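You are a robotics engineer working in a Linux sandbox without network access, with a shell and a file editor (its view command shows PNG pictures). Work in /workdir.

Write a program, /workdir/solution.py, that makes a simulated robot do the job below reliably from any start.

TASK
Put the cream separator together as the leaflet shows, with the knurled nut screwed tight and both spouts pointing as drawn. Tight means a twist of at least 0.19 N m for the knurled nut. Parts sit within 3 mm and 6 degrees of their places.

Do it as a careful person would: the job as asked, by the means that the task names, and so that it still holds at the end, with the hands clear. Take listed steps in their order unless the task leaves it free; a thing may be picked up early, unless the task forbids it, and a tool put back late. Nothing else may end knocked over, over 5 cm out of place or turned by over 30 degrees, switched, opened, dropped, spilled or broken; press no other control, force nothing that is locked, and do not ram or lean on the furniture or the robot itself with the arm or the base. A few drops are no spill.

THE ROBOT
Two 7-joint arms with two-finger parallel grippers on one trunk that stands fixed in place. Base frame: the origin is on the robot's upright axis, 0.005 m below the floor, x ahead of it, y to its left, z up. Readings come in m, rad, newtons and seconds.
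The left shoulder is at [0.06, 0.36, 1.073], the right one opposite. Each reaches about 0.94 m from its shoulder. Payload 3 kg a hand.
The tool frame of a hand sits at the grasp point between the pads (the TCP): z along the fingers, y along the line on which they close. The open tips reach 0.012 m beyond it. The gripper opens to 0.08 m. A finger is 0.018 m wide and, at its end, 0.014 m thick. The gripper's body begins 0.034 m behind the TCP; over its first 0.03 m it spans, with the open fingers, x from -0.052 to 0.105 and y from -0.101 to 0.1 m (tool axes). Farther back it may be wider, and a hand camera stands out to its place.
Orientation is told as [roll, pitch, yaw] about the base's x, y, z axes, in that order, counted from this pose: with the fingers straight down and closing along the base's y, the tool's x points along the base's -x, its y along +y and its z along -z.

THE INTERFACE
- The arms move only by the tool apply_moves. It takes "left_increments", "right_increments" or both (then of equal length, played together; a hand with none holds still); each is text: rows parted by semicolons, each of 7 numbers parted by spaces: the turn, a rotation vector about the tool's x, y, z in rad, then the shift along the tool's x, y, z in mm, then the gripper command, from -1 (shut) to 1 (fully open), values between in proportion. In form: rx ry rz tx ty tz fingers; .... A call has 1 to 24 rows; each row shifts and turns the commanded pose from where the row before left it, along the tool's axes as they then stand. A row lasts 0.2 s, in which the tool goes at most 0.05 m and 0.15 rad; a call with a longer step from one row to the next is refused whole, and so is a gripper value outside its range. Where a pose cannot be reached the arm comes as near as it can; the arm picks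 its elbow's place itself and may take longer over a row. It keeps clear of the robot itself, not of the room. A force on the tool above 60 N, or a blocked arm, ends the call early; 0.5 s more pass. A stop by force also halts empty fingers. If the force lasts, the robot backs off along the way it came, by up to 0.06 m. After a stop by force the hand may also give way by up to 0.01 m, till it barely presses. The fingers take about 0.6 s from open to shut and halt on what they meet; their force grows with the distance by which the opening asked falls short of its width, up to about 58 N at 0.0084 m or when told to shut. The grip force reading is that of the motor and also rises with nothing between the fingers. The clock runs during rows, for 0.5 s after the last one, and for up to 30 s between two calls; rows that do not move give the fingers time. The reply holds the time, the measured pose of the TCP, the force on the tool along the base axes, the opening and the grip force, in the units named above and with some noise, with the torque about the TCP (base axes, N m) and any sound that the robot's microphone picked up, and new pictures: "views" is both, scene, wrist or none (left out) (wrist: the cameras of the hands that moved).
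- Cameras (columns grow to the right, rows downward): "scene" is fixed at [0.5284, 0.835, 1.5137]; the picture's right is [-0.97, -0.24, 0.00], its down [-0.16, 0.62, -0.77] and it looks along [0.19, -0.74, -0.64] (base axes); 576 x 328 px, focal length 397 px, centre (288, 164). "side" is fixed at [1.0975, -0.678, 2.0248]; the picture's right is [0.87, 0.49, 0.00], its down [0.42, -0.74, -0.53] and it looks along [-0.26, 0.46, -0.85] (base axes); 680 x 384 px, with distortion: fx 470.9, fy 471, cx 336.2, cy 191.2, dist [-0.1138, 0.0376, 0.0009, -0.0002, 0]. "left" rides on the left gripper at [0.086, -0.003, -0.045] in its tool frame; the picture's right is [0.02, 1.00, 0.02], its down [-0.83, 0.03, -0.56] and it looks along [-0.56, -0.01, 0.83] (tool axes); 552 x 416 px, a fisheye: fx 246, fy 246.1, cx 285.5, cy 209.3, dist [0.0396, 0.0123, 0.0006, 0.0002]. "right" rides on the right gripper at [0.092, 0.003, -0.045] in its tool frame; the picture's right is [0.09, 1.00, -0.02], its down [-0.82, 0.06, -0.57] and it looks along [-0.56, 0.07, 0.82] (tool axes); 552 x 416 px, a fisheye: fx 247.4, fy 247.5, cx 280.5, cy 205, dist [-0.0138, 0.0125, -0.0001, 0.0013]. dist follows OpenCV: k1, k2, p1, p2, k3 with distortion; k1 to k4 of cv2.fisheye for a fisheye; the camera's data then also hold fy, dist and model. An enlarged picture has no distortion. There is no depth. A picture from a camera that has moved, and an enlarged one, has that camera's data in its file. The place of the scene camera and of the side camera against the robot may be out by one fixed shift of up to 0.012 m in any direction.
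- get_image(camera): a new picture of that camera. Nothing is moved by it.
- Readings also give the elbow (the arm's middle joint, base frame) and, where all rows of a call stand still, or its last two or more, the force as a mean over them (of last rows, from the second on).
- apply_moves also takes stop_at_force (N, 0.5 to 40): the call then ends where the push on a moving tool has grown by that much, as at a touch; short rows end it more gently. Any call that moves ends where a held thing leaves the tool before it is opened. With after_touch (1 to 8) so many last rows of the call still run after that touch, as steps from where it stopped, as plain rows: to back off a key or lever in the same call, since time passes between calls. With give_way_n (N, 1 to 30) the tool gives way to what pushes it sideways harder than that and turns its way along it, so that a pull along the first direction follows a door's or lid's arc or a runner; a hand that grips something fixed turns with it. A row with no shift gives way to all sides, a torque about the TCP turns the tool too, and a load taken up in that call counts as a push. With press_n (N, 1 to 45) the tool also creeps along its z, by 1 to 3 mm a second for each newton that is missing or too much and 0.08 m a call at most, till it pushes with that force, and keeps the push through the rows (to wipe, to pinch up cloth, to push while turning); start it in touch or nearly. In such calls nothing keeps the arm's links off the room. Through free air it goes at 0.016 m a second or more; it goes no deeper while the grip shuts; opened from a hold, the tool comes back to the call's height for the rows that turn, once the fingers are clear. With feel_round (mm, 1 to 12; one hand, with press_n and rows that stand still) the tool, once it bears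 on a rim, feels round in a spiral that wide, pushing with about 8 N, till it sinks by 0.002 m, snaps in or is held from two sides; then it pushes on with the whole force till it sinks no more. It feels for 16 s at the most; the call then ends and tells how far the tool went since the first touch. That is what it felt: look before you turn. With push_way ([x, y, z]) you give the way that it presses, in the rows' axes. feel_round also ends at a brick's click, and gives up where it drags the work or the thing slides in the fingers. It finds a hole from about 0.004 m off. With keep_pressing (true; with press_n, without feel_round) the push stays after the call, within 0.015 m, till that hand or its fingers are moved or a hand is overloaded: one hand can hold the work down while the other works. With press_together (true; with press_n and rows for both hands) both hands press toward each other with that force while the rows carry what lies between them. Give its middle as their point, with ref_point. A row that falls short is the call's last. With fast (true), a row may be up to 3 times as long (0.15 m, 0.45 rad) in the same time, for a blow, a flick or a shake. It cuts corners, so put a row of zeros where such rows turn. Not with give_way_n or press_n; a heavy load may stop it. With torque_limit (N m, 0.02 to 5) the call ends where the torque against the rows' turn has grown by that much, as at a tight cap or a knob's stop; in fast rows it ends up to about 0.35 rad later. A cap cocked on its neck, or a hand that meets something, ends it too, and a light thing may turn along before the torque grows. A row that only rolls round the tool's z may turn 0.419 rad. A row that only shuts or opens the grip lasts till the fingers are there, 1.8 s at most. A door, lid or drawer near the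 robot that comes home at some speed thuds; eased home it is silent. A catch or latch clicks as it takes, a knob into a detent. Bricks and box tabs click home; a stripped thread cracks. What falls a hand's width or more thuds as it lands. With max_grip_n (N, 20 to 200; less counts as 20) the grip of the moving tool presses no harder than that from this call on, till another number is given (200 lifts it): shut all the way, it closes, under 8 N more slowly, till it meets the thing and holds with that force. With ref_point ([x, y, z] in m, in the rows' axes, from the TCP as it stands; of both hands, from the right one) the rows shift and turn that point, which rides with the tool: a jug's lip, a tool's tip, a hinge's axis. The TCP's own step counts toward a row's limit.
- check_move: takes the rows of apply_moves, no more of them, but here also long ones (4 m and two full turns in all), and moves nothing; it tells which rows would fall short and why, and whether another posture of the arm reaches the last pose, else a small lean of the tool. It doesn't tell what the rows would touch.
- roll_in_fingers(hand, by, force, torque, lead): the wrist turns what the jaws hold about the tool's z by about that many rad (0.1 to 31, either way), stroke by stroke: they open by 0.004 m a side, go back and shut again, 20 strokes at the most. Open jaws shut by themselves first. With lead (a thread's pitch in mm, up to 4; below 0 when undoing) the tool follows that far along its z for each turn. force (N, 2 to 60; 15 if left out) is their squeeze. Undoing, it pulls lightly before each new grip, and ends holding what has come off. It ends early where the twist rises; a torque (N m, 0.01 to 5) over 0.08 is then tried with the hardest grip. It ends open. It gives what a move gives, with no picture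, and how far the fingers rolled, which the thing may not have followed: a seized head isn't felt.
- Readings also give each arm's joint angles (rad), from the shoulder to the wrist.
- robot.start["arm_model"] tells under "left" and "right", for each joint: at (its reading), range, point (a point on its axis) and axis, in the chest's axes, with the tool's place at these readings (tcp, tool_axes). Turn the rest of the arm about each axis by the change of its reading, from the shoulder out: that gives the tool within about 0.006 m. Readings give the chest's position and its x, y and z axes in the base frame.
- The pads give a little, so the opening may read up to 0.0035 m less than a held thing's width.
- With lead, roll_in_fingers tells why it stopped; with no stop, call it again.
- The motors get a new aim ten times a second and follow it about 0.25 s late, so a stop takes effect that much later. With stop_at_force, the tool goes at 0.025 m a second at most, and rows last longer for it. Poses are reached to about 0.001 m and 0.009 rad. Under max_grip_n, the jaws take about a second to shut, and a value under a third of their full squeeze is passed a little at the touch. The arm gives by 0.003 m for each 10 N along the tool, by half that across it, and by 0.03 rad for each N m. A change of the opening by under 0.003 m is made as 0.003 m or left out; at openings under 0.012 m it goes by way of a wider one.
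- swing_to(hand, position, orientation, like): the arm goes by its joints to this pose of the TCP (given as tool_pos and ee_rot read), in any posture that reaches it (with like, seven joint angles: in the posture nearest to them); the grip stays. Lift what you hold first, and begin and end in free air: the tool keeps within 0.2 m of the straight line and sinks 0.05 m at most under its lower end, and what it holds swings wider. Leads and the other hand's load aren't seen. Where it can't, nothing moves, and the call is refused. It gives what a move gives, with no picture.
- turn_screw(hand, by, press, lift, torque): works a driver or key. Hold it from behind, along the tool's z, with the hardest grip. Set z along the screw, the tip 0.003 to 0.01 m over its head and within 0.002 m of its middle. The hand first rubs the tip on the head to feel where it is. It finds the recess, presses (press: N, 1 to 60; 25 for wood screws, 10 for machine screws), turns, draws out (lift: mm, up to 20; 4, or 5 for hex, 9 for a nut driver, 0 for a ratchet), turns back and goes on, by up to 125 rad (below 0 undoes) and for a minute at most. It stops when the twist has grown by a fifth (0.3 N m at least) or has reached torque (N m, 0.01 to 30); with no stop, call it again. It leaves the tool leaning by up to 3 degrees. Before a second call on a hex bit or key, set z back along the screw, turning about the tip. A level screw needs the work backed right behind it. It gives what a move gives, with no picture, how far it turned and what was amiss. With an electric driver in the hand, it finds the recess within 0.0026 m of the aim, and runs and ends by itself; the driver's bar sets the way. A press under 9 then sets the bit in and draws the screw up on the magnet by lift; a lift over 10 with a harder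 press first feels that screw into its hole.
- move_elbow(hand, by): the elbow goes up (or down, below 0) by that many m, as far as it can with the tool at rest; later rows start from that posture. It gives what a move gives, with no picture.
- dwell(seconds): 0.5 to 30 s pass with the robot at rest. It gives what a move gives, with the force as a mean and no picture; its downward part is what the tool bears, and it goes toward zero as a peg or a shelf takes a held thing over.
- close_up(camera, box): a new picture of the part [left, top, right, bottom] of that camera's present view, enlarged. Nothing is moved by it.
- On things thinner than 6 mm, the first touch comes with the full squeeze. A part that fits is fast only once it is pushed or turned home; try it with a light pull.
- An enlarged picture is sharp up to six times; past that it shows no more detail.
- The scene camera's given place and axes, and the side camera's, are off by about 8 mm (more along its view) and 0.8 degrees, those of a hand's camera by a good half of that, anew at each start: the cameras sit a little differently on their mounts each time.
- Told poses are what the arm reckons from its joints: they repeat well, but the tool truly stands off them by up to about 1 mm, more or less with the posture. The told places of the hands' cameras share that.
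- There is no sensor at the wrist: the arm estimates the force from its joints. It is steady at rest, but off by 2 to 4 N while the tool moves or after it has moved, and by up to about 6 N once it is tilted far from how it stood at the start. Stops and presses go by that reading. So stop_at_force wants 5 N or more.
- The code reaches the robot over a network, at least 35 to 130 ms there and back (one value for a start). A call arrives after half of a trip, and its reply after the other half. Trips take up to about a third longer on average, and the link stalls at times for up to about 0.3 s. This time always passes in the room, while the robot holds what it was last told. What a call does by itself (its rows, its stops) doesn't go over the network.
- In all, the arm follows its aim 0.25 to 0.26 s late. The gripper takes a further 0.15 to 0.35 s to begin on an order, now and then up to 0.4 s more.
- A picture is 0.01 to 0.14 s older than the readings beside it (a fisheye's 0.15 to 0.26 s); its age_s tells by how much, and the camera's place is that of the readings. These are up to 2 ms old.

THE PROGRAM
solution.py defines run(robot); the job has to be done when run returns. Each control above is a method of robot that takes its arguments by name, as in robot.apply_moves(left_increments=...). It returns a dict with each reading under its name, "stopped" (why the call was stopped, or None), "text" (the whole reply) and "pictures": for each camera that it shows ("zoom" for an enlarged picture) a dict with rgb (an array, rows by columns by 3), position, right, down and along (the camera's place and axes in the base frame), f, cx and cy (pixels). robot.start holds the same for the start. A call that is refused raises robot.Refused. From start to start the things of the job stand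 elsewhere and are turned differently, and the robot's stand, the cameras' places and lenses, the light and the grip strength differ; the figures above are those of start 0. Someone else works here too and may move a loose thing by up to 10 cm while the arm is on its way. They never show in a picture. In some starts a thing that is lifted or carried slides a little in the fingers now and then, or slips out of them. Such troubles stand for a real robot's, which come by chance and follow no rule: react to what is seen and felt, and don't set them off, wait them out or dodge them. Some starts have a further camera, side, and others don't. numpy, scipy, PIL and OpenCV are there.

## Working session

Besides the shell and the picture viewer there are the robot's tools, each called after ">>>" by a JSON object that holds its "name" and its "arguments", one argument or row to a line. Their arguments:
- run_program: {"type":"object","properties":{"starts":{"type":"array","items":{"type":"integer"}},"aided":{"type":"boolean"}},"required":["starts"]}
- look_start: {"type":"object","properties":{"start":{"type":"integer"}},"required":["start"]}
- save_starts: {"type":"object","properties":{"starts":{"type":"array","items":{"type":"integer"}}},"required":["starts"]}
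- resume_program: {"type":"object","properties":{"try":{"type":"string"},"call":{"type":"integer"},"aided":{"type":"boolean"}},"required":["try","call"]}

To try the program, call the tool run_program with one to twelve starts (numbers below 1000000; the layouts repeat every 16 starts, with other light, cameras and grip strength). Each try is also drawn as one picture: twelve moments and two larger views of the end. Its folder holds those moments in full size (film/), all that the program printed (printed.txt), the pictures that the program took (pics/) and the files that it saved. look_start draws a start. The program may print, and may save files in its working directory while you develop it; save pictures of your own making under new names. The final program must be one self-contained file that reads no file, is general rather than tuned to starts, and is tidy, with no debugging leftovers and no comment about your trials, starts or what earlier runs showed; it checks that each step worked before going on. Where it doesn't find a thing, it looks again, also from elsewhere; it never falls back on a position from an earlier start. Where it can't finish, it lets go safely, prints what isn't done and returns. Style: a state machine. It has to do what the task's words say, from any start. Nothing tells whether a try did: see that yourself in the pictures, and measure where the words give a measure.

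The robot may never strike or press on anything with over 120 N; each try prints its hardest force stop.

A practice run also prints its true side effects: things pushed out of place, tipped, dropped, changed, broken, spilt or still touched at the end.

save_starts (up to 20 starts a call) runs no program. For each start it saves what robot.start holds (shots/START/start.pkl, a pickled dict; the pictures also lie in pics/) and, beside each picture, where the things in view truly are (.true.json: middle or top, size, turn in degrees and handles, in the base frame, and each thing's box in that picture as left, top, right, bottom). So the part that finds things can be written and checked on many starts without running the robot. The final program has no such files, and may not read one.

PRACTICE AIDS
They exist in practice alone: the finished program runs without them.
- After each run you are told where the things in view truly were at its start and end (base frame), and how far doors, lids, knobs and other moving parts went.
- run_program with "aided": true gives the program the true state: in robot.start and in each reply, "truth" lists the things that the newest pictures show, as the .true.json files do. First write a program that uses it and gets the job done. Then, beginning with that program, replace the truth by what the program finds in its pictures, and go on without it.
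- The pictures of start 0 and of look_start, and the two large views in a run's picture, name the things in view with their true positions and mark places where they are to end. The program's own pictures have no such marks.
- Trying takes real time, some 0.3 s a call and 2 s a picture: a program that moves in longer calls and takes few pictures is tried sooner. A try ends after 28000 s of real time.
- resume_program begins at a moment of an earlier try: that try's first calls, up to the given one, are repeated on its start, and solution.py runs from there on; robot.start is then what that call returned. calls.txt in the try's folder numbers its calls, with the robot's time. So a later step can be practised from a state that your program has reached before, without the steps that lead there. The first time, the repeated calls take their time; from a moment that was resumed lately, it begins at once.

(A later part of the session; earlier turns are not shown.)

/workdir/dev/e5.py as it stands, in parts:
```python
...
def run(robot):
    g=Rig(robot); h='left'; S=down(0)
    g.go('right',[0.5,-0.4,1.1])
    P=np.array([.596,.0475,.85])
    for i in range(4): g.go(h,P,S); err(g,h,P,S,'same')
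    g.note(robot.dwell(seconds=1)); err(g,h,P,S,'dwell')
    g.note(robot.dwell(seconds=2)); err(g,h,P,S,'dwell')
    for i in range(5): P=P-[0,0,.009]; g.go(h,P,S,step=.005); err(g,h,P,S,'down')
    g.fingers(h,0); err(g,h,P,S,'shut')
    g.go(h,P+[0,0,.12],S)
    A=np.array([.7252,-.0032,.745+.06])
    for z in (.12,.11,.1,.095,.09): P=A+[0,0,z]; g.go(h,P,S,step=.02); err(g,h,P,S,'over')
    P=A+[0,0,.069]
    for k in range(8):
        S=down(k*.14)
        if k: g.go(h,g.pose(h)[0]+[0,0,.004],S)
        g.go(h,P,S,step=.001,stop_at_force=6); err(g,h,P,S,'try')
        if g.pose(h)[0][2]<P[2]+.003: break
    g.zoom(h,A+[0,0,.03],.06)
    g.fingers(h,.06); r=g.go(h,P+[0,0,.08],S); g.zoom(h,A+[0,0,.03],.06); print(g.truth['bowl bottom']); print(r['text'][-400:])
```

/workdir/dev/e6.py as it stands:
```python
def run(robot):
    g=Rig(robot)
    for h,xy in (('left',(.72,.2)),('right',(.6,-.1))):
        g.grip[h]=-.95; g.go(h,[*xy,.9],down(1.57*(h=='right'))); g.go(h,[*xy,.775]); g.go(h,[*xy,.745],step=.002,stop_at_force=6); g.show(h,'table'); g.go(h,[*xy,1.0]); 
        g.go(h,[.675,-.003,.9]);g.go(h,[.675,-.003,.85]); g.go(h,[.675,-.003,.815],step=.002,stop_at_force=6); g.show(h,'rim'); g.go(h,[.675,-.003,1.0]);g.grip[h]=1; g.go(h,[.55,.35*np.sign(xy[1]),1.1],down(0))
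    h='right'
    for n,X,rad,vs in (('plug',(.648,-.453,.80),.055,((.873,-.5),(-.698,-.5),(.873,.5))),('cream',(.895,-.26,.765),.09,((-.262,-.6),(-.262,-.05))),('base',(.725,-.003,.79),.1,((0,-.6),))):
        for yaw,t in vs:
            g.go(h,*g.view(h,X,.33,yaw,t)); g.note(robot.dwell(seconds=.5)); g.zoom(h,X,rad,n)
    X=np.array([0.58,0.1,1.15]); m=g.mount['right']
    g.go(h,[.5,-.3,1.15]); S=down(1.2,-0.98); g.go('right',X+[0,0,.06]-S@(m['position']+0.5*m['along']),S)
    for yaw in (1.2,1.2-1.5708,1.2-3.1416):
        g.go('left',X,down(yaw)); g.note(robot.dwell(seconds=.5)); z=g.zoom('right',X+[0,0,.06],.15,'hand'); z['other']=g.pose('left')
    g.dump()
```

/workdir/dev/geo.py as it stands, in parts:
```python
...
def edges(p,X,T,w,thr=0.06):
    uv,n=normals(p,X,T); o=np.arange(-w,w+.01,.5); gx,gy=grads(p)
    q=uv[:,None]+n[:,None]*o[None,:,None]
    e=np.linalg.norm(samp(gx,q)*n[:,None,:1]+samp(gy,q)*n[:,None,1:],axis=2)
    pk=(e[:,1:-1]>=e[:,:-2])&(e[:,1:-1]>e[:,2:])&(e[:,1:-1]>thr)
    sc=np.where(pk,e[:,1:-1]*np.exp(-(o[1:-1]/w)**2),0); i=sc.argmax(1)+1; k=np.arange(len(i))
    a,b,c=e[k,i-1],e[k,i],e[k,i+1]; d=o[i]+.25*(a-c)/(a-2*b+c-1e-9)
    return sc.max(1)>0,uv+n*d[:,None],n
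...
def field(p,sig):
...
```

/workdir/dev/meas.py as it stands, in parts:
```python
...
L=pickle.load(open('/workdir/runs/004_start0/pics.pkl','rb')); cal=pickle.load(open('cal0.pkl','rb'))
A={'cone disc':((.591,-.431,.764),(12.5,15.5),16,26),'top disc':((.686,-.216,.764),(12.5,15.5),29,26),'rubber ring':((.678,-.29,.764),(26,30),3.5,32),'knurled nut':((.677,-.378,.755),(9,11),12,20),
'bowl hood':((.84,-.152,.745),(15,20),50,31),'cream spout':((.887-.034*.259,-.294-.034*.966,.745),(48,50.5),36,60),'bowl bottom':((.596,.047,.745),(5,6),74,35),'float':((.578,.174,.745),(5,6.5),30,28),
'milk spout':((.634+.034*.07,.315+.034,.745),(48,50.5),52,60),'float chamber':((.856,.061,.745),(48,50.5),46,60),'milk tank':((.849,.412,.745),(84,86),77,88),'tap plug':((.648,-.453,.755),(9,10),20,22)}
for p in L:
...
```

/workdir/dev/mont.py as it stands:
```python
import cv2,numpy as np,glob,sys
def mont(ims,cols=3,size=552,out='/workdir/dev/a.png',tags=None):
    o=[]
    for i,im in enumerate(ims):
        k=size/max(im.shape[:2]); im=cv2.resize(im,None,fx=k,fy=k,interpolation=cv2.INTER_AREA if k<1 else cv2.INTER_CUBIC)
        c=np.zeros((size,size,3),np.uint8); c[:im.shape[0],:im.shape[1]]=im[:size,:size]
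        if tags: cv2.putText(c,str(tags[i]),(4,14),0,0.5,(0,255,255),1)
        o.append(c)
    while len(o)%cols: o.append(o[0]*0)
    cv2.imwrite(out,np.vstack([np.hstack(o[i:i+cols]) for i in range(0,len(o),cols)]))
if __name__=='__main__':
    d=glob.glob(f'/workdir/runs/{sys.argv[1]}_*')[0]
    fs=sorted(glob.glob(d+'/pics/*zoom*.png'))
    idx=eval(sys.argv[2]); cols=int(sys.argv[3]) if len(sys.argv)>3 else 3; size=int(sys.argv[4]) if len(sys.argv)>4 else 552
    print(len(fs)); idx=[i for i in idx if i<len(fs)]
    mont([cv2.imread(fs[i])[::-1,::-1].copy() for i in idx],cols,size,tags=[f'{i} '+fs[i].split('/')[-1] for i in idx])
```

View /workdir/dev/a.png

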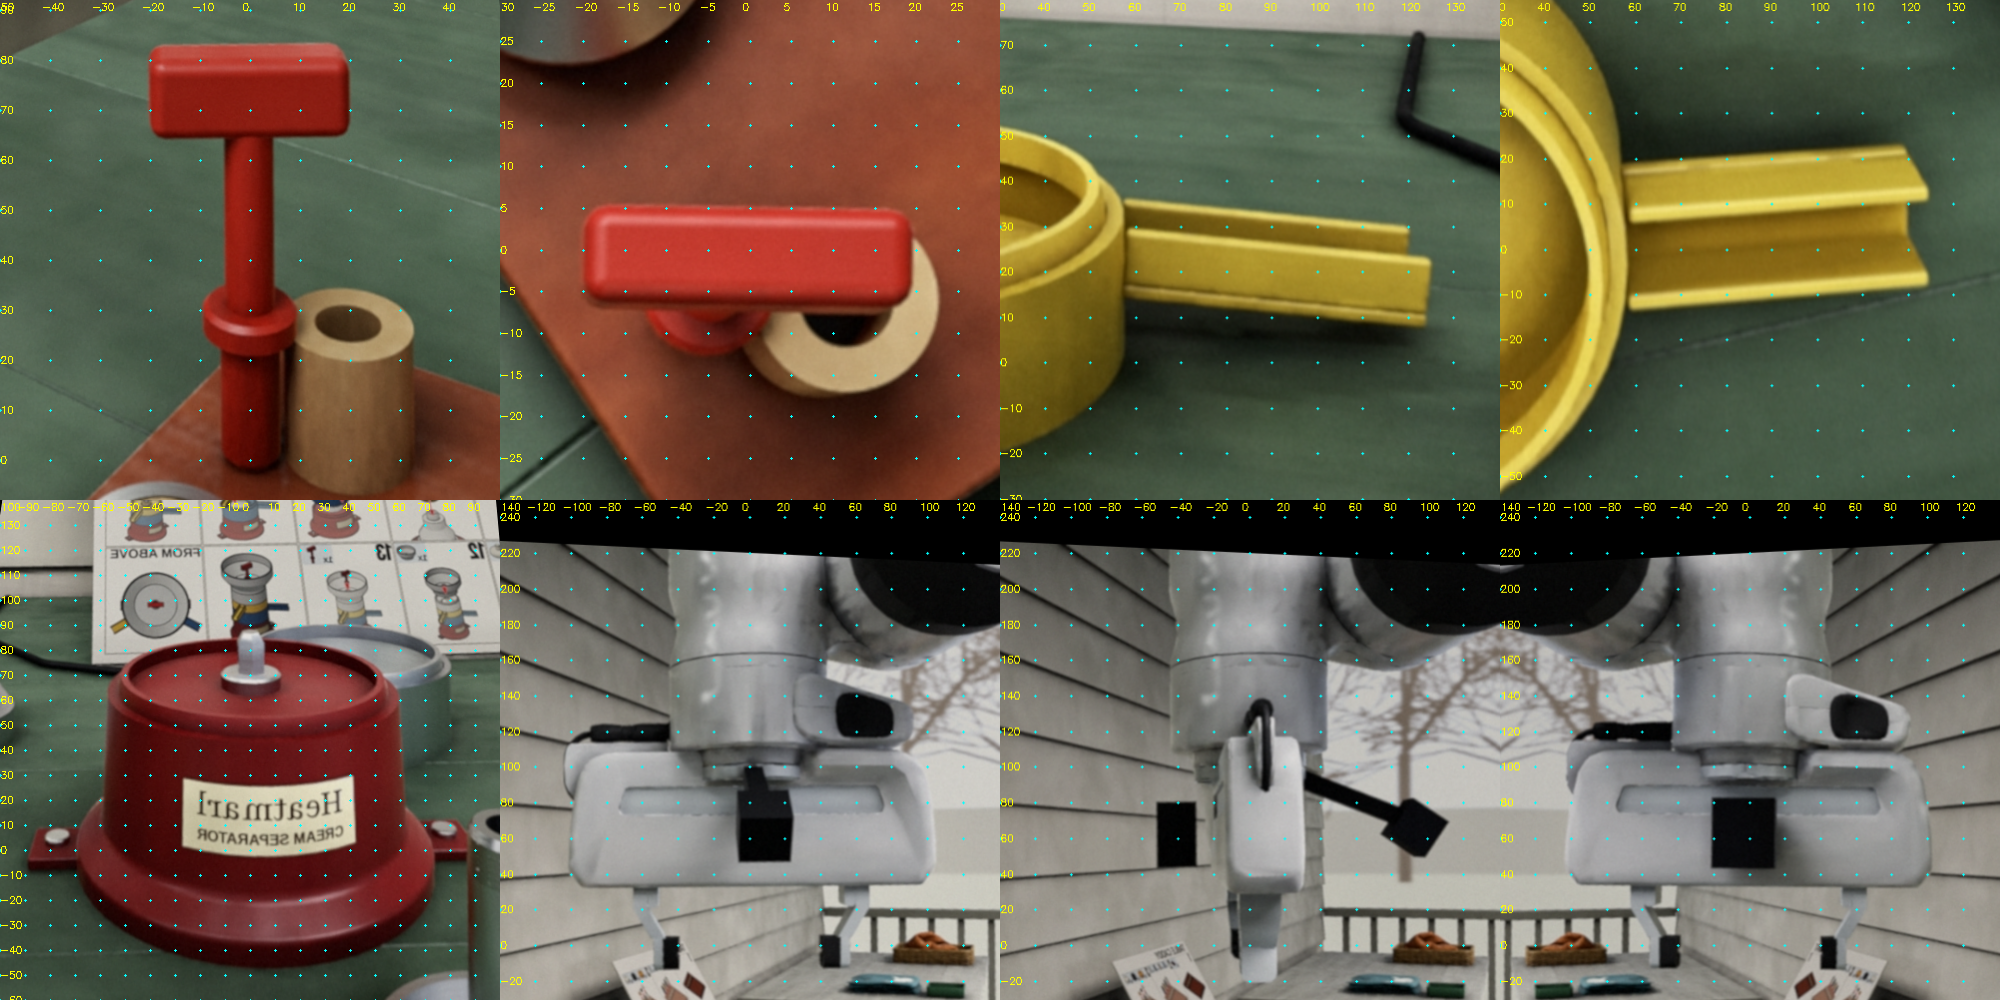

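```bash
mkdir -p /workdir/dev/src; cd /workdir/dev/src; cat > 10_geometry.py <<'E'
"""Puts the cream separator together as its leaflet shows.

The parts are found by matching their outlines to the edges in the hand cameras' pictures. A state
machine (class Assembly) takes them one by one: find, grip, carry, line up, seat, let go, check.
Lengths are in metres and poses are 4x4 matrices; only the drawings of the parts are in millimetres.
"""
from dataclasses import dataclass, field
from functools import cached_property
from itertools import product

import cv2
import numpy as np
from scipy.spatial.transform import Rotation

MM = 0.001
UP = np.array([0.0, 0.0, 1.0])


# ---------------------------------------------------------------------------------------------
# Poses
# ---------------------------------------------------------------------------------------------

def shift(x=0.0, y=0.0, z=0.0):
    pose = np.eye(4)
    pose[:3, 3] = x, y, z
    return pose


def turn(x=0.0, y=0.0, z=0.0):
    pose = np.eye(4)
    pose[:3, :3] = cv2.Rodrigues(np.array([x, y, z], float))[0]
    return pose


FINGERS_DOWN = np.diag([-1.0, 1.0, -1.0, 1.0])
inverse = np.linalg.inv


def apply(pose, points):
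    return np.asarray(points) @ pose[:3, :3].T + pose[:3, 3]


def place_of(pose):
    return pose[:3, 3].copy()


def turn_of(pose):
    return Rotation.from_matrix(pose[:3, :3]).as_rotvec()


def heading_of(pose):
    return np.arctan2(pose[1, 0], pose[0, 0])


def tilt_of(pose):
    return np.arccos(np.clip(pose[2, 2], -1, 1))


def standing(place, heading=0.0):
    return shift(*place) @ turn(z=heading)


def nudged(pose, by, about=None):
    """The pose shifted by by[:3] and turned by by[3:] about a point, all in the base's axes."""
    about = place_of(pose) if about is None else about
    return shift(*(about + by[:3])) @ turn(*by[3:]) @ shift(*-about) @ pose


def between(first, second, share):
    step = np.r_[place_of(second) - place_of(first), turn_of(second @ inverse(first))]
    return nudged(first, share * step)


def apart(first, second):
    """The distance of two poses as seen from above."""
    return np.linalg.norm(first[:2, 3] - second[:2, 3])


def wrapped(angle, period=2 * np.pi):
    return (angle + period / 2) % period - period / 2


def unit(vectors):
    return vectors / (np.linalg.norm(vectors, axis=-1, keepdims=True) + 1e-12)


def steps(span, step):
    """Values from -span to span."""
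    count = int(round(span / step))
    return np.arange(-count, count + 1) * step


def grid(xs, ys, zs=(0.0,)):
    return np.stack(np.meshgrid(xs, ys, zs, indexing="ij"), -1).reshape(-1, 3)


E
cat > 20_shapes.py <<'E'
# ---------------------------------------------------------------------------------------------
# Drawings of the parts (millimetres, z up from the foot, at nominal size)
# ---------------------------------------------------------------------------------------------

def circle(radius, z, rounding=0.0, y=0.0):
    """Samples of a circular edge, as rows of point, tangent and the edge's own radius."""
    count = int(np.clip(2.2 * radius, 20, 72))
    angle = np.arange(count) * 2 * np.pi / count
    cos, sin, zero = np.cos(angle), np.sin(angle), np.zeros(count)
    return np.stack([radius * cos, radius * sin + y, zero + z, -sin, cos, zero, zero + rounding], 1)


def line(start, end, rounding=0.0):
    """Samples of a straight edge; with a rounding, of the two sides of a rod."""
    start, end = np.array(start, float), np.array(end, float)
    count = int(np.clip(np.linalg.norm(end - start) / 2, 4, 16))
    points = start + (np.arange(count)[:, None] + 0.5) / count * (end - start)
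    return np.hstack([points, np.tile([*unit(end - start), rounding], (count, 1))])


def rounded_box(low, high, rounding):
    corners = grid(*zip(np.add(low, rounding), np.subtract(high, rounding)))
    return [line(a, b, rounding) for a, b in product(corners, corners)
            if (a != b).sum() == 1 and (b >= a).all()]


def channel(top):
    """The edges of a spout's open channel, which runs along x."""
    walls = [line((60, y, top - 1.2), (123, y, top - 6.8), 1.4) for y in (-10, 10)]
    return walls + [line((60, y, top - 15), (123, y, top - 20.6)) for y in (-11.4, 11.4)]


def lip(shoulder):
    """The stepped rim that the next part fits over: its profile and its edges."""
    profile = [(57.5, 0), (53.8, 0), (53.8, 3.6), (52, 6), (49, 6)]
    profile = [(r, shoulder + z) for r, z in profile]
    return profile, [circle(*profile[i]) for i in (0, 3, 4)]


@dataclass(eq=False)
class Shape:
    name: str
    colour: str
    profile: list                   # the turned body's section, as (radius, z)
    edges: list                     # what shows as an edge in a picture
    face: tuple                     # a circle (radius, z) on which the colour shows from above
    grip_z: float = 0.0             # height of the fingertips in the grip
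    grip_width: float = 0.0
    grip_radius: float = 0.0        # above 0: too wide for the jaws, taken by its wall
    boxes: list = field(default_factory=list)   # what stands out of the turned body
    period: float = 0.0             # above 0: its heading matters, and repeats after this angle

    @cached_property
    def samples(self):
        return np.vstack(self.edges)

    @cached_property
    def radius(self):
        return max(r for r, _ in self.profile)

    @cached_property
    def height(self):
        return max([z for _, z in self.profile] + [high[2] for _, high in self.boxes])

    @cached_property
    def extent(self):
        """The radius of a ball round its middle that holds all its edges."""
        return np.linalg.norm(self.samples[:, :3] - UP * self.height / 2, axis=1).max()

    @cached_property
    def section(self):
        """The profile as a mask of ten cells a millimetre, made slightly thinner."""
        mask = np.zeros((int(10 * self.height) + 20, int(10 * self.radius) + 10), np.uint8)
        cv2.fillPoly(mask, [np.round(10 * np.add(self.profile, (0, 1))).astype(np.int32)], 1)
        return cv2.erode(mask, np.ones((7, 7), np.uint8)) > 0

    def contains(self, points):
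        rows, columns = self.section.shape
        row = np.clip(10 * points[..., 2] + 10.5, 0, rows - 1).astype(int)
        column = np.clip(10 * np.hypot(points[..., 0], points[..., 1]) + 0.5, 0, columns - 1)
        inside = self.section[row, column.astype(int)]
        for low, high in self.boxes:
            core = np.clip(points, np.add(low, 2.5), np.subtract(high, 2.5))
            inside |= np.linalg.norm(points - core, axis=-1) < 2.3
        return inside


def make_shapes():
    base_lip, base_rim = lip(66)
    milk_lip, milk_rim = lip(46)
    cream_lip, cream_rim = lip(30)
    chamber_lip, chamber_rim = lip(40)
    handle = (-20, -6, 66), (20, 6, 82)
    return [
        Shape("base", "red",
              [(0, 0), (70, 0), (70, 8), (63, 14), *base_lip, (49, 66), (12, 66), (12, 70.5),
               (5, 72), (5, 84), (3, 88), (0, 88)],
              [*base_rim, circle(49, 66), circle(12, 70.5), circle(70, 8), circle(70, 0),
               circle(4.5, 7, y=-81), circle(4.5, 7, y=81)], (30, 66)),
        Shape("bowl bottom", "grey",
              [(0, 0), (33, 0), (33, 18), (30, 18), (30, 8.4), (24, 8.4), (14, 21), (10, 21),
               (10, 72.4), (8.8, 74), (5.8, 74), (5.8, 30), (0, 30)],
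              [circle(5.8, 74), circle(8.8, 74), circle(33, 18), circle(30, 18), circle(24, 8.4),
               line((0, 0, 26), (0, 0, 70), 10)], (19, 14), 44, 20),
        Shape("rubber ring", "red", [(25, 0), (29.4, 0), (29.4, 3.6), (25, 3.6)],
              [circle(25, 3.6), circle(29.4, 3.6), circle(25, 0), circle(29.4, 0)],
              (27.2, 3.6), 0.6, 58.8),
        Shape("cone disc", "grey", [(24, 0), (24, 3), (14, 16), (10.4, 16), (10.4, 13), (14, 13)],
              [circle(14, 16), circle(10.4, 16), circle(24, 3), circle(24, 0)],
              (12.2, 16), -3, 48),
        Shape("top disc", "red",
              [(24, 0), (24, 3), (14, 16), (14, 29), (10.4, 29), (10.4, 13), (14, 13)],
              [circle(14, 29), circle(10.4, 29), circle(24, 3), circle(24, 0), circle(14, 16)],
              (12.2, 29), 17.5, 28),
        Shape("bowl hood", "grey",
              [(26, 0), (29, 0), (29, 18), (18, 34), (18, 50), (10.3, 50), (10.3, 46), (15, 46),
               (15, 33), (26, 17)],
              [circle(18, 50), circle(10.3, 50), circle(29, 18), circle(18, 34)],
              (14, 50), 35.5, 36),
        Shape("knurled nut", "yellow", [(10.2, 0), (16.8, 0), (16.8, 12), (10.2, 12)],
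              [circle(10.2, 12), circle(16.8, 12), circle(16.8, 0)], (13.5, 12), 2, 33.6),
        Shape("milk spout", "blue",
              [(54.5, 0), (57.5, 0), *milk_lip, (49, 44), (54, 44), (54, 14), (38, 33), (35, 31),
               (54.5, 8)],
              [*milk_rim, circle(38, 33), circle(35, 31), circle(57.5, 0), *channel(45)],
              (53, 50), 37, 8.5, 53.2, [((57, -11.4, 26), (125, 11.4, 34))], 2 * np.pi),
        Shape("cream spout", "yellow",
              [(54.5, 0), (57.5, 0), *cream_lip, (49, 28), (54, 28), (54, 11), (20, 19.6),
               (20, 16.6), (54.5, 8)],
              [*cream_rim, circle(20, 19.6), circle(57.5, 0), *channel(29)],
              (53, 34), 21, 8.5, 53.2, [((57, -11.4, 10), (125, 11.4, 18))], 2 * np.pi),
        Shape("float chamber", "grey",
              [(54.5, 0), (57.5, 0), *chamber_lip, (49, 38), (30.6, 24), (30.6, 13.4), (4, 13.4),
               (4, 9), (54.5, 9)],
              [*chamber_rim, circle(49, 38), circle(30.6, 24), circle(4, 13.4)],
              (40, 31), 40.7, 4.8, 51.4),
        Shape("float", "grey",
              [(0, 0), (26, 0), (26, 10.5), (24.5, 12), (7, 12), (7, 29), (6, 30), (0, 30)],
              [circle(25.8, 11), circle(7, 29), circle(25.8, 1.5)], (17, 12), 14, 14),
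        Shape("milk tank", "grey",
              [(54.5, 0), (57.5, 0), (57.5, 10), (85, 46), (85, 78), (82, 78), (82, 48),
               (53.6, 10.6), (12, 10.6), (12, 28), (7.8, 28), (6.4, 24), (6.4, 7), (54.5, 7)],
              [circle(83.5, 77, 2), circle(81.7, 48), circle(53.6, 10.6), circle(12, 28),
               circle(7.8, 28), circle(85, 46)], (68, 30), 56, 3.5, 83.5),
        Shape("tap plug", "red",
              [(0, 0), (6, 0), (6, 24), (9.5, 24), (9.5, 28), (5, 29), (5, 68), (0, 68)],
              [*rounded_box(*handle, 2.5), line((0, 0, 31), (0, 0, 65), 5), circle(9.5, 28),
               circle(9.5, 24), line((0, 0, 2), (0, 0, 23), 6)], (3, 82), 64, 12, 0, [handle], np.pi),
    ]


BASE, BOWL, RING, DISC, TOP_DISC, HOOD, NUT, MILK, CREAM, CHAMBER, FLOAT, TANK, PLUG = make_shapes()


@dataclass(eq=False)
class Body:
    """A shape at a pose; size is the length in metres of one millimetre of its drawing."""
    shape: Shape
    pose: np.ndarray
    size: float
    match: float = 0.0              # how well the pictures bore it out, up to about 1

    @property
    def drawing(self):
        """Takes points of the drawing to the base frame."""
        return self.pose @ np.diag([self.size] * 3 + [1.0])

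    @property
    def middle(self):
        return apply(self.drawing, UP * self.shape.height / 2)

    @property
    def radius(self):
        return self.shape.radius * self.size

    @property
    def top(self):
        return self.pose[2, 3] + self.shape.height * self.size

    def at(self, pose, match=0.0):
        return Body(self.shape, pose, self.size, match)

    def hides(self, points, eye):
        """Which of the points it hides from the eye."""
        to_drawing = inverse(self.drawing)
        points, eye = apply(to_drawing, points), apply(to_drawing, eye)
        rays = unit(eye - points)
        reach = np.hypot(self.shape.extent, self.shape.height / 2)
        nearest = ((UP * self.shape.height / 2 - points) * rays).sum(1)
        along = np.maximum(nearest[:, None] + steps(reach, 0.8), 0.0)
        return self.shape.contains(points[:, None] + along[..., None] * rays[:, None]).any(1)


TIP = 0.0123                        # the fingertips stand this far beyond the TCP


def finger_boxes(opening):
    """The fingers and the gripper's body, as (low corner, high corner) in the tool frame."""
    boxes = [((-0.022, -0.103, -0.105), (0.022, 0.103, -0.034))]
    for side in (-1, 1):
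        for inner, outer, back, front in ((0, 0.0145, -0.006, TIP), (0.009, 0.021, -0.016, -0.005),
                                          (0.011, 0.028, -0.036, -0.015)):
            near, far = sorted(side * (opening / 2 + y) for y in (inner, outer))
            half = 0.009 if inner == 0 else 0.011
            boxes.append(((-half, near, back), (half, far, front)))
    return boxes


E
cat > 30_vision.py <<'E'
# ---------------------------------------------------------------------------------------------
# Seeing
# ---------------------------------------------------------------------------------------------

def sample(image, pixels):
    """The image's values at pixel places of any array shape; zero outside it."""
    flat = pixels.reshape(-1, 2)
    padded = np.zeros((-(-max(len(flat), 1) // 512) * 512, 2), np.float32)
    padded[:len(flat)] = flat
    values = cv2.remap(image, padded.reshape(-1, 512, 2), None, cv2.INTER_LINEAR)
    values = values.reshape(len(padded), -1)
    return values[:len(flat)].reshape(*pixels.shape[:-1], values.shape[1])


def camera_pose(picture):
    pose = shift(*picture["position"])
    axes = np.stack([picture["right"], picture["down"], picture["along"]], 1)
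    pose[:3, :3] = Rotation.from_matrix(axes).as_matrix()
    return pose


def lens_pixels(lens, points):
    """Where points, given in the camera's frame, show in its picture."""
    x, y, z = points[..., 0], points[..., 1], points[..., 2]
    if lens.get("model") == "fisheye":
        off_axis = np.hypot(x, y) + 1e-9
        angle = np.arctan2(off_axis, z)
        gain = angle * np.polyval([*lens["dist"][::-1], 1.0], angle ** 2) / off_axis
    else:
        gain = 1 / np.maximum(z, 1e-3)
    return np.stack([lens["cx"] - 0.5 + lens["f"] * gain * x,
                     lens["cy"] - 0.5 + lens.get("fy", lens["f"]) * gain * y], -1)


class View:
    """A hand camera's picture, with the poses of the camera (eye) and the tool."""

    def __init__(self, picture, tool, mount, opening):
        self.picture, self.tool, self.opening = picture, tool, opening
        self.eye = tool @ mount
        self.blurred = {}

    @cached_property
    def gradient(self):
        image = cv2.GaussianBlur(np.sqrt(self.picture["rgb"].astype(np.float32) + 4), (0, 0), 1.1)
        return cv2.Sobel(image, -1, 1, 0) / 8, cv2.Sobel(image, -1, 0, 1) / 8

    @cached_property
    def grain(self):
        """The gradient below which an edge can't be told from noise."""
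        across, down = self.gradient
        strength = np.sqrt((across ** 2 + down ** 2).sum(2))
        return 2.6 * np.quantile(np.append(strength[strength > 1e-3], 0.02), 0.35)

    @cached_property
    def edge_map(self):
        """Thinned edges, as the cosine and sine of twice their normal's angle."""
        across, down = self.gradient
        xx, xy, yy = (across ** 2).sum(2), (across * down).sum(2), (down ** 2).sum(2)
        spread = np.hypot(xx - yy, 2 * xy) + 1e-9
        strength = np.sqrt((xx + yy + spread) / 2)
        angle = np.arctan2(2 * xy, xx - yy) / 2
        here = np.dstack(np.indices(strength.shape)[::-1])
        normal = np.dstack([np.cos(angle), np.sin(angle)])
        ridge = ((strength >= sample(strength, here + normal)[..., 0])
                 & (strength > sample(strength, here - normal)[..., 0]))
        weight = ridge * strength ** 4 / (strength ** 4 + self.grain ** 4) / spread
        return np.dstack([weight * (xx - yy), weight * 2 * xy]).astype(np.float32)

    @cached_property
    def colours(self):
        image = cv2.GaussianBlur(self.picture["rgb"].astype(np.float32), (0, 0), 1.0)
        red, green, blue = np.log(image + 6).transpose(2, 0, 1)
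        masks = {"red": red - green > 0.45,
                 "blue": (blue - red > 0.4) & (blue - green > 0.15),
                 "yellow": (green - blue > 0.4) & (abs(red - green - 0.28) < 0.33)}
        plain = ~(masks["red"] | masks["blue"] | masks["yellow"])
        greenness = green - (red + blue) / 2
        table = np.quantile(np.append(greenness[plain], 0), 0.8)
        masks["grey"] = plain & (greenness < table - 0.08)
        return {name: mask.astype(np.float32) for name, mask in masks.items()}

    def pixels(self, points):
        return lens_pixels(self.picture, apply(inverse(self.eye), points))

    def pixel_size(self, point):
        """The length that one pixel covers at a point."""
        ends = self.pixels(np.array([point, point + MM * self.eye[:3, 0]]))
        return MM / np.linalg.norm(ends[1] - ends[0])

    def shows(self, points):
        """Which points lie in the picture and aren't behind the gripper."""
        pixels = self.pixels(points)
        seen = ((pixels > 3) & (pixels < np.array(self.picture["rgb"].shape[1::-1]) - 4)).all(1)
        eye = place_of(inverse(self.tool) @ self.eye)
        rays = apply(inverse(self.tool), points) - eye + 1e-9
        for low, high in finger_boxes(self.opening):
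            ends = np.stack([(low - eye - MM / 2) / rays, (high - eye + MM / 2) / rays])
            enters, leaves = ends.min(0).max(1), ends.max(0).min(1)
            seen &= ~((enters < leaves) & (enters < 1) & (leaves > 0))
        return seen

    def project_edges(self, points, tangents):
        pixels = self.pixels(points)
        along = unit(self.pixels(points + 1e-4 * tangents) - pixels)
        return pixels, np.stack([-along[..., 1], along[..., 0]], -1)

    def agreement(self, pixels, normals, blur):
        """About 1 where the picture has an edge with that normal, about 0 elsewhere."""
        if blur not in self.blurred:
            self.blurred[blur] = cv2.GaussianBlur(self.edge_map, (0, 0), blur) * blur * 2.5
        found = sample(self.blurred[blur], pixels)
        x, y = normals[..., 0], normals[..., 1]
        return np.minimum(found[..., 0] * (x * x - y * y) + found[..., 1] * 2 * x * y, 1.0)

    def nearest_edges(self, pixels, normals, window):
        """Looks for an edge along each normal; gives whether there is one, and where."""
        offsets = steps(window + 0.5, 0.5)
        probes = pixels[:, None] + offsets[:, None] * normals[:, None]
        across, down = (sample(image, probes) for image in self.gradient)
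        strength = np.linalg.norm(across * normals[:, None, :1] + down * normals[:, None, 1:], axis=2)
        whole = np.sqrt((across ** 2 + down ** 2).sum(2))[:, 1:-1]
        before, at, after = strength[:, :-2], strength[:, 1:-1], strength[:, 2:]
        peak = (at >= before) & (at > after) & (at > 0.7 * self.grain) & (at > 0.85 * whole)
        worth = peak * np.sqrt(at) * np.exp(-(offsets[1:-1] / window) ** 2)
        best = np.arange(len(pixels)), worth.argmax(1)
        fine = 0.25 * (before - after)[best] / np.minimum((before - 2 * at + after)[best], -1e-9)
        return worth[best] > 0, pixels + normals * (offsets[best[1] + 1] + fine)[:, None]


def outline(view, body, others=()):
    """The body's edges that the view should show, as points and tangents in the base frame."""
    samples, eye = body.shape.samples, place_of(view.eye)
    points = apply(body.drawing, samples[:, :3])
    tangents = samples[:, 3:6] @ body.pose[:3, :3].T
    bulge = unit(np.cross(tangents, eye - points)) * samples[:, 6:] * body.size
    rounded = samples[:, 6] > 0
    points = np.vstack([points + bulge, (points - bulge)[rounded]])
    tangents = np.vstack([tangents, tangents[rounded]])
    seen = view.shows(points)
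    for blocker in (body, *others):
        seen[seen] = ~blocker.hides(points[seen], eye)
    return points[seen], tangents[seen]


def rate_shifts(view, points, tangents, shifts, blur):
    """How well an outline matches the picture at each of many shifts."""
    ratings = []
    for batch in np.array_split(shifts, len(shifts) // 1000 + 1):
        pixels, normals = view.project_edges(points + batch[:, None], tangents)
        ratings.append(view.agreement(pixels, normals, blur).sum(1) / max(len(points), 20))
    return np.concatenate(ratings)


def search(view, guesses, span, others=(), axes=np.eye(3)):
    """The best match among the guessed bodies, each shifted by up to span along two axes."""
    pixel = view.pixel_size(guesses[0].middle)
    step = max(span / 14, 1.5 * pixel)
    best = guesses[0].at(guesses[0].pose, -1.0)
    for body in guesses:
        points, tangents = outline(view, body, others)
        moved = np.zeros(3)
        for reach, stride, skip in ((span, step, 2), (2 * step, max(step / 4, pixel), 1)):
            shifts = moved + grid(steps(reach, stride), steps(reach, stride)) @ axes.T
            blur = max(1, round(0.7 * stride / pixel))
            ratings = rate_shifts(view, points[::skip], tangents[::skip], shifts, blur)
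            moved = shifts[ratings.argmax()]
        if ratings.max() > best.match:
            best = body.at(shift(*moved) @ body.pose, ratings.max())
    return best


def pair_edges(view, body, window, others=()):
    """Points of the body's drawing with the edge pixels found for them, and the edges' normals."""
    points, tangents = outline(view, body, others)
    pixels, normals = view.project_edges(points, tangents)
    found, pixels = view.nearest_edges(pixels, normals, window)
    return apply(inverse(body.drawing), points[found]), pixels[found], normals[found]


def misfit(view, eye, body, pairs):
    points, pixels, normals = pairs
    shown = lens_pixels(view.picture, apply(inverse(eye) @ body.drawing, points))
    return ((shown - pixels) * normals).sum(1)


def solve(errors, values, leeway, tolerances=(2.0, 1.0, 0.7)):
    """Robust least squares on errors in pixels; each value is expected within its leeway of 0."""
    leeway = np.asarray(leeway, float)
    free = np.flatnonzero(leeway)
    values = np.array(values, float)
    for tolerance in tolerances:
        now = errors(values)
        slopes = np.stack([(errors(values + 1e-6 * np.eye(len(values))[i]) - now) / 1e-6
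                           for i in free], 1) * leeway[free]
        weights = 0.3 / (1 + (now / tolerance) ** 2)
        normal = slopes.T @ (slopes * weights[:, None]) + np.eye(len(free))
        pull = slopes.T @ (now * weights) + values[free] / leeway[free]
        values[free] -= np.linalg.solve(normal, pull) * leeway[free]
    return values


def match_of(views, body, others=()):
    scores = np.concatenate([view.agreement(*view.project_edges(*outline(view, body, others)), 1)
                             for view in views])
    return scores.sum() / max(len(scores), 25)


def refine(views, body, leeway, others=(), windows=(4, 2.5, 2)):
    """Fits a body's pose to the views; leeway limits its shift and turn along the base's axes."""
    def posed(values):
        return body.at(nudged(body.pose, values, body.middle))

    def errors(values):
        return np.concatenate([misfit(view, view.eye, posed(values), pairs)
                               for view, pairs in zip(views, paired)])

    leeway = np.array(leeway, float)
    leeway[5] *= body.shape.period > 0
    change = np.zeros(6)
    for window in windows:
        paired = [pair_edges(view, posed(change), window, others) for view in views]
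        change = solve(errors, change, leeway)
    return body.at(posed(change).pose, match_of(views, posed(change), others))


ON_ITS_LEVEL = (0.01, 0.01, 0, 0, 0, 0.1)
UPRIGHT = (0.01, 0.01, 0.01, 0, 0, 0.1)
ANY_WAY = (0.005, 0.005, 0.005, 0.08, 0.08, 0.1)


def colour_share(view, body, shifts):
    """How much of the body's face has its colour, at each of many shifts."""
    face = circle(*body.shape.face)[:, :3]
    face = apply(body.drawing, face[::len(face) // 8])
    return sample(view.colours[body.shape.colour], view.pixels(face + shifts[:, None])).mean((1, 2))


def spun(body, angles):
    return [body.at(body.pose @ turn(z=angle)) for angle in angles]


def candidates(view, body, span, count, others=()):
    """The places within span of the body's pose where the picture looks most like it."""
    step = 2.5 * view.pixel_size(body.middle)
    shifts = grid(steps(span, step), steps(span, step))
    shifts = shifts[colour_share(view, body, shifts) > 0.55]
    cells = np.floor(shifts[:, :2] / 0.12) @ [1, 1000]
    headings = np.arange(0, np.pi, 0.2) if body.shape is PLUG else [0.0]
    ratings = np.zeros((len(headings), len(shifts)))
    for (row, guess), cell in product(enumerate(spun(body, headings)), np.unique(cells)):
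        inside = cells == cell
        centre = shifts[inside].mean(0)
        points, tangents = outline(view, guess.at(shift(*centre) @ guess.pose))
        skip = len(points) // 70 + 1
        ratings[row, inside] = rate_shifts(view, points[::skip], tangents[::skip],
                                           shifts[inside] - centre, 2)
    found = []
    while len(found) < count and ratings.size and ratings.max() > 0.25:
        row, column = np.unravel_index(ratings.argmax(), ratings.shape)
        ratings[:, np.linalg.norm(shifts - shifts[column], axis=1) < 0.015] = 0
        guess = body.at(shift(*shifts[column]) @ body.pose @ turn(z=headings[row]))
        guess = search(view, [guess], 3 * step, others)
        if body.shape.period > np.pi:
            guess = best_heading([view], guess, np.pi)
        found.append(refine([view], guess, (0.01, 0.01, 0.001, 0, 0, 0.1), others, (2.5, 2)))
    return found


def best_heading(views, body, span):
    """The body turned about its axis till what stands out of it matches best."""
    samples = body.shape.samples
    samples = samples[np.hypot(samples[:, 0], samples[:, 1]) > body.shape.radius + 1]

    def rating(guess):
        points, tangents = apply(guess.drawing, samples[:, :3]), samples[:, 3:6] @ guess.pose[:3, :3].T
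        total = 0.0
        for view in views:
            pixels, normals = view.project_edges(points, tangents)
            total += view.agreement(pixels, normals, 2).mean()
            total += sample(view.colours[body.shape.colour], pixels).mean()
        return total

    return max(spun(body, steps(span, 0.015)), key=rating)


def calibrate(views, sightings, mount, base, leeway):
    """Finds the camera's true seat on the hand from views of the base, and the base with it.

    The sightings are the base as fitted to each view alone; leeway is for the base's x, y, z,
    heading and relative size. Gives the mount, the base and the remaining error in pixels.
    """
    def model(values):
        fitted = Body(BASE, shift(*values[6:9]) @ base.pose @ turn(z=values[9]),
                      base.size * (1 + values[10]))
        return mount @ shift(*values[:3]) @ turn(*values[3:6]), fitted

    def errors(values):
        seat, body = model(values)
        return np.concatenate([misfit(view, view.tool @ seat, body, pairs)
                               for view, pairs in zip(views, paired)])

    paired = [pair_edges(view, body, 2) for view, body in zip(views, sightings)]
    values = solve(errors, np.zeros(11), [0.001] * 3 + [0.002] * 3 + list(leeway), (50, 10, 3, 3))
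    return *model(values), np.median(abs(errors(values)))


E
cd ..; cat > t1.py <<'E'
import glob,pickle,time
exec(''.join(open(f).read() for f in sorted(glob.glob('/workdir/dev/src/[123]*.py'))))
from mont import mont
np.set_printoptions(suppress=True,linewidth=150,precision=2)
ims=[]
for st in (0,2,9,10):
  L=pickle.load(open(f'/workdir/runs/006_start{st}/pics.pkl','rb'))
  for h in ('right','left'):
    m=camera_pose(L[-1]['mount'][h]); t0=time.time()
    V=[View(p,camera_pose(p)@inverse(m),m,.08) for p in L if p['tag']=='base' and p['cam']==h]
    B=standing(L[-1]['B']); S=[]
    for v in V:
        b=search(v,[Body(BASE,B,k*MM) for k in np.arange(.86,1.15,.02)],.02)
        b=refine([v],b,UPRIGHT); b=best_heading([v],b,.8); S.append(b)
    print([ (round(b.size*1e3,2),round(b.match,2),round(np.degrees(heading_of(b.pose)),1)) for b in S])
    mm,b,e=calibrate(V,S,m,S[0],(.02,.02,.02,.1,.1))
    print(st,h,place_of(inverse(m)@mm)*1e3,turn_of(inverse(m)@mm)*1e3,place_of(b.pose)*1e3,L[-1]['B'][2],'%.4f %.1f %.2f %.1fs'%(b.size*1e3,np.degrees(heading_of(b.pose)),e,time.time()-t0))
    if st==0:
        v=V[0]; v.eye=v.tool@mm
        for y in (-81,81):
            pts=grid(steps(12,.1),y+steps(12,.1),[7]); im=sample(v.picture['rgb'],v.pixels(apply(b.drawing,pts)).reshape(241,241,2))[...,::-1].copy(); cv2.circle(im,(120,120),45,(0,255,0)); ims.append(im)
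        v=V[2]; v.eye=v.tool@mm
        for y in (-81,81):
            pts=grid(steps(12,.1),y+steps(12,.1),[7]); im=sample(v.picture['rgb'],v.pixels(apply(b.drawing,pts)).reshape(241,241,2))[...,::-1].copy(); cv2.circle(im,(120,120),45,(0,255,0)); ims.append(im)
mont(ims,4,241)
E
python3 t1.py | sed 's/np.float64//g'
```

```text
[((0.98), 0.0, (-7.7)), ((0.98), 0.0, (-6.9)), ((0.98), 0.0, (-7.7)), ((0.98), 0.0, (8.6))]
0 right [-3.44 -0.48 -4.94] [ 4.14 -5.64 -0.65] [725.09  -3.3  745.66] 0.745 0.9923 -0.3 0.64 1.8s
[((1.0), 0.0, (-6.9)), ((1.0), 0.0, (5.2)), ((1.0), 0.0, (-7.7)), ((1.0), 0.0, (16.3))]
0 left [-2.38  1.2   2.69] [ 3.45  0.86 -2.29] [725.27  -2.79 742.91] 0.745 1.0169 4.1 1.05 1.7s
[((1.1), 0.0, (12.0)), ((1.06), 0.0, (3.4)), ((0.98), 0.0, (0.9)), ((0.92), 0.0, (-32.7))]
2 right [ 1.42 -0.36 -9.29] [-4.41 -3.28  0.28] [709.19  98.2  741.25] 0.746 1.1112 2.4 2.06 1.8s
[((1.06), 0.0, (9.5)), ((1.12), 0.0, (6.9)), ((1.04), 0.0, (6.0)), ((1.0), 0.0, (-6.9))]
2 left [ 1.28 -0.76  1.91] [ 6.17 -0.56  7.88] [710.8   96.94 732.06] 0.746 1.1003 8.5 1.88 1.6s
[((0.98), 0.0, (1.7)), ((0.98), 0.0, (12.9)), ((0.98), 0.0, (14.6)), ((0.98), 0.0, (0.9))]
9 right [-0.46  2.2  -3.04] [-0.97  0.85  1.99] [715.4   95.23 739.92] 0.737 0.9815 6.7 0.55 1.6s
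[((0.98), 0.0, (0.9)), ((0.98), 0.0, (12.9)), ((0.98), 0.0, (12.9)), ((0.98), 0.0, (-4.3))]
9 left [-6.45  0.74  3.01] [ 6.95 -1.74 -2.3 ] [715.18  94.88 739.25] 0.737 0.9621 3.9 0.57 1.7s
[((1.08), 0.0, (-5.2)), ((1.08), 0.0, (32.7)), ((1.08), 0.0, (6.9)), ((1.08), 0.0, (-10.3))]
10 right [-1.77  2.09 -3.64] [ 2.01 -2.93  1.55] [ 756.04 -123.49  732.79] 0.734 1.1296 11.8 4.18 1.6s
[((1.06), 0.0, (40.4)), ((1.06), 0.0, (-5.2)), ((1.06), 0.0, (-5.2)), ((1.06), 0.0, (-5.2))]
10 left [-2.99  1.53 -2.19] [ 4.81  3.8  -2.42] [ 755.34 -123.54  727.01] 0.734 1.1611 17.4 0.63 1.6s
```

View /workdir/dev/a.png

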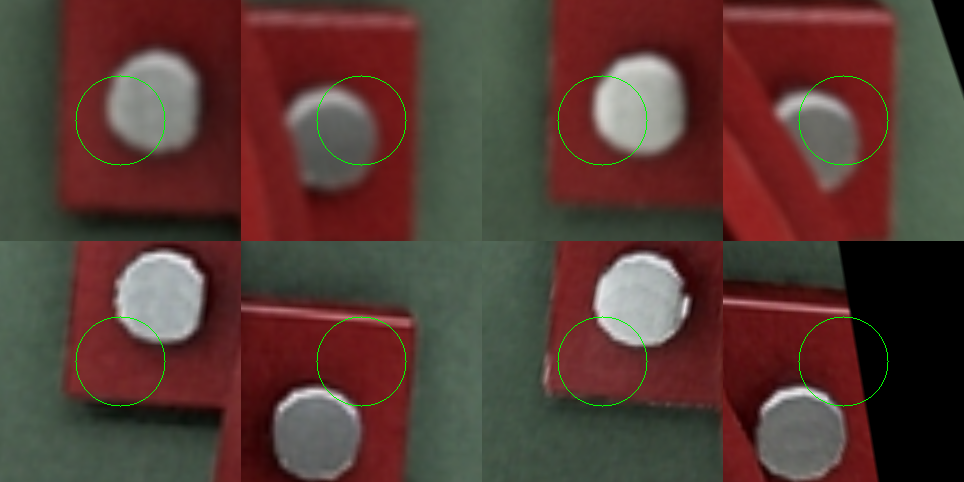

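```bash
cd /workdir/dev; python3 - <<'E'
import re
def sub(f,a,b):
    s=open(f).read(); assert a in s,a; open(f,'w').write(s.replace(a,b))
sub('src/20_shapes.py','circle(4.5, 7, y=-81), circle(4.5, 7, y=81)], (30, 66))','circle(4.6, 7, y=-77), circle(4.6, 7, y=77)], (30, 66), period=np.pi)')
sub('src/30_vision.py','''            total += sample(view.colours[body.shape.colour], pixels).mean()
''','''            if body.shape is not BASE:
                total += sample(view.colours[body.shape.colour], pixels).mean()
''')
sub('t1.py','.02)],.02)','.02)],.035)')
sub('t1.py','b=refine([v],b,UPRIGHT); b=best_heading([v],b,.8);','b=refine([v],b,UPRIGHT); b=refine([v],best_heading([v],b,.8),UPRIGHT);')
E
cat > sub.py <<'E'
def sub(f,a,b,n=1):
    import glob
    f=glob.glob('/workdir/dev/src/%s*'%f)[0] if f[0].isdigit() else f
    s=open(f).read(); assert s.count(a)>=1,('missing',a); assert n==0 or s.count(a)==n,('count',s.count(a),a); open(f,'w').write(s.replace(a,b))
E
python3 t1.py | sed 's/np.float64//g; s/[()]//g'
```

```text
[0.98, 0.71, -1.7, 0.98, 0.66, -2.0, 0.98, 0.6, -1.5, 0.98, 0.63, -27.6]
0 right [-3.63 -0.22 -5.24] [ 4.79 -4.84 -0.26] [725.13  -3.29 744.64] 0.745 1.0094 -14.5 0.63 1.9s
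[1.0, 0.72, -1.1, 1.0, 0.67, -0.4, 1.0, 0.61, -1.2, 1.0, 0.67, -27.3]
0 left [-2.69  2.3   2.65] [5.9  0.85 0.8 ] [725.35  -3.17 743.13] 0.745 1.0241 -13.9 0.56 1.8s
[1.06, 0.65, 9.7, 1.06, 0.64, 9.9, 1.06, 0.61, 9.6, 1.06, 0.61, -32.6]
2 right [-0.92  7.73 -3.41] [ 1.71 -6.51  1.97] [713.05  99.83 744.86] 0.746 1.1422 -11.8 0.76 1.9s
[1.08, 0.7, 9.7, 1.08, 0.61, 10.1, 1.08, 0.63, 9.6, 1.08, 0.69, 18.9]
2 left [1.58 4.04 5.24] [ 2.28  5.2  -5.66] [712.15  99.77 745.91] 0.746 1.0751 10.5 0.76 1.7s
[0.98, 0.72, 7.7, 0.98, 0.67, 7.8, 0.98, 0.67, 7.9, 0.98, 0.69, 7.0]
9 right [-0.12  2.1  -4.02] [-0.2  -0.91  4.69] [715.5  95.2 739.3] 0.737 0.9815 7.4 0.55 1.7s
[0.98, 0.64, 6.9, 0.98, 0.64, 6.8, 0.98, 0.53, 7.1, 0.98, 0.65, -12.2]
9 left [-6.79  0.69 -1.34] [ 6.79 -0.61 -1.92] [715.36  95.06 737.71] 0.737 0.9817 -0.6 0.78 1.6s
[1.08, 0.66, 0.5, 1.08, 0.66, -24.1, 1.08, 0.55, 0.5, 1.08, 0.64, -29.6]
10 right [-1.45  1.43  0.67] [ 4.06 -2.71 -3.67] [ 754.83 -123.17  733.48] 0.734 1.0965 -13.0 0.99 1.6s
[1.06, 0.7, 44.3, 1.06, 0.67, 0.6, 1.06, 0.66, 0.6, 1.06, 0.66, 0.8]
10 left [-3.32  1.43 -2.31] [ 4.93  4.5  -3.17] [ 755.48 -123.75  727.21] 0.734 1.1537 22.2 0.68 1.7s
```

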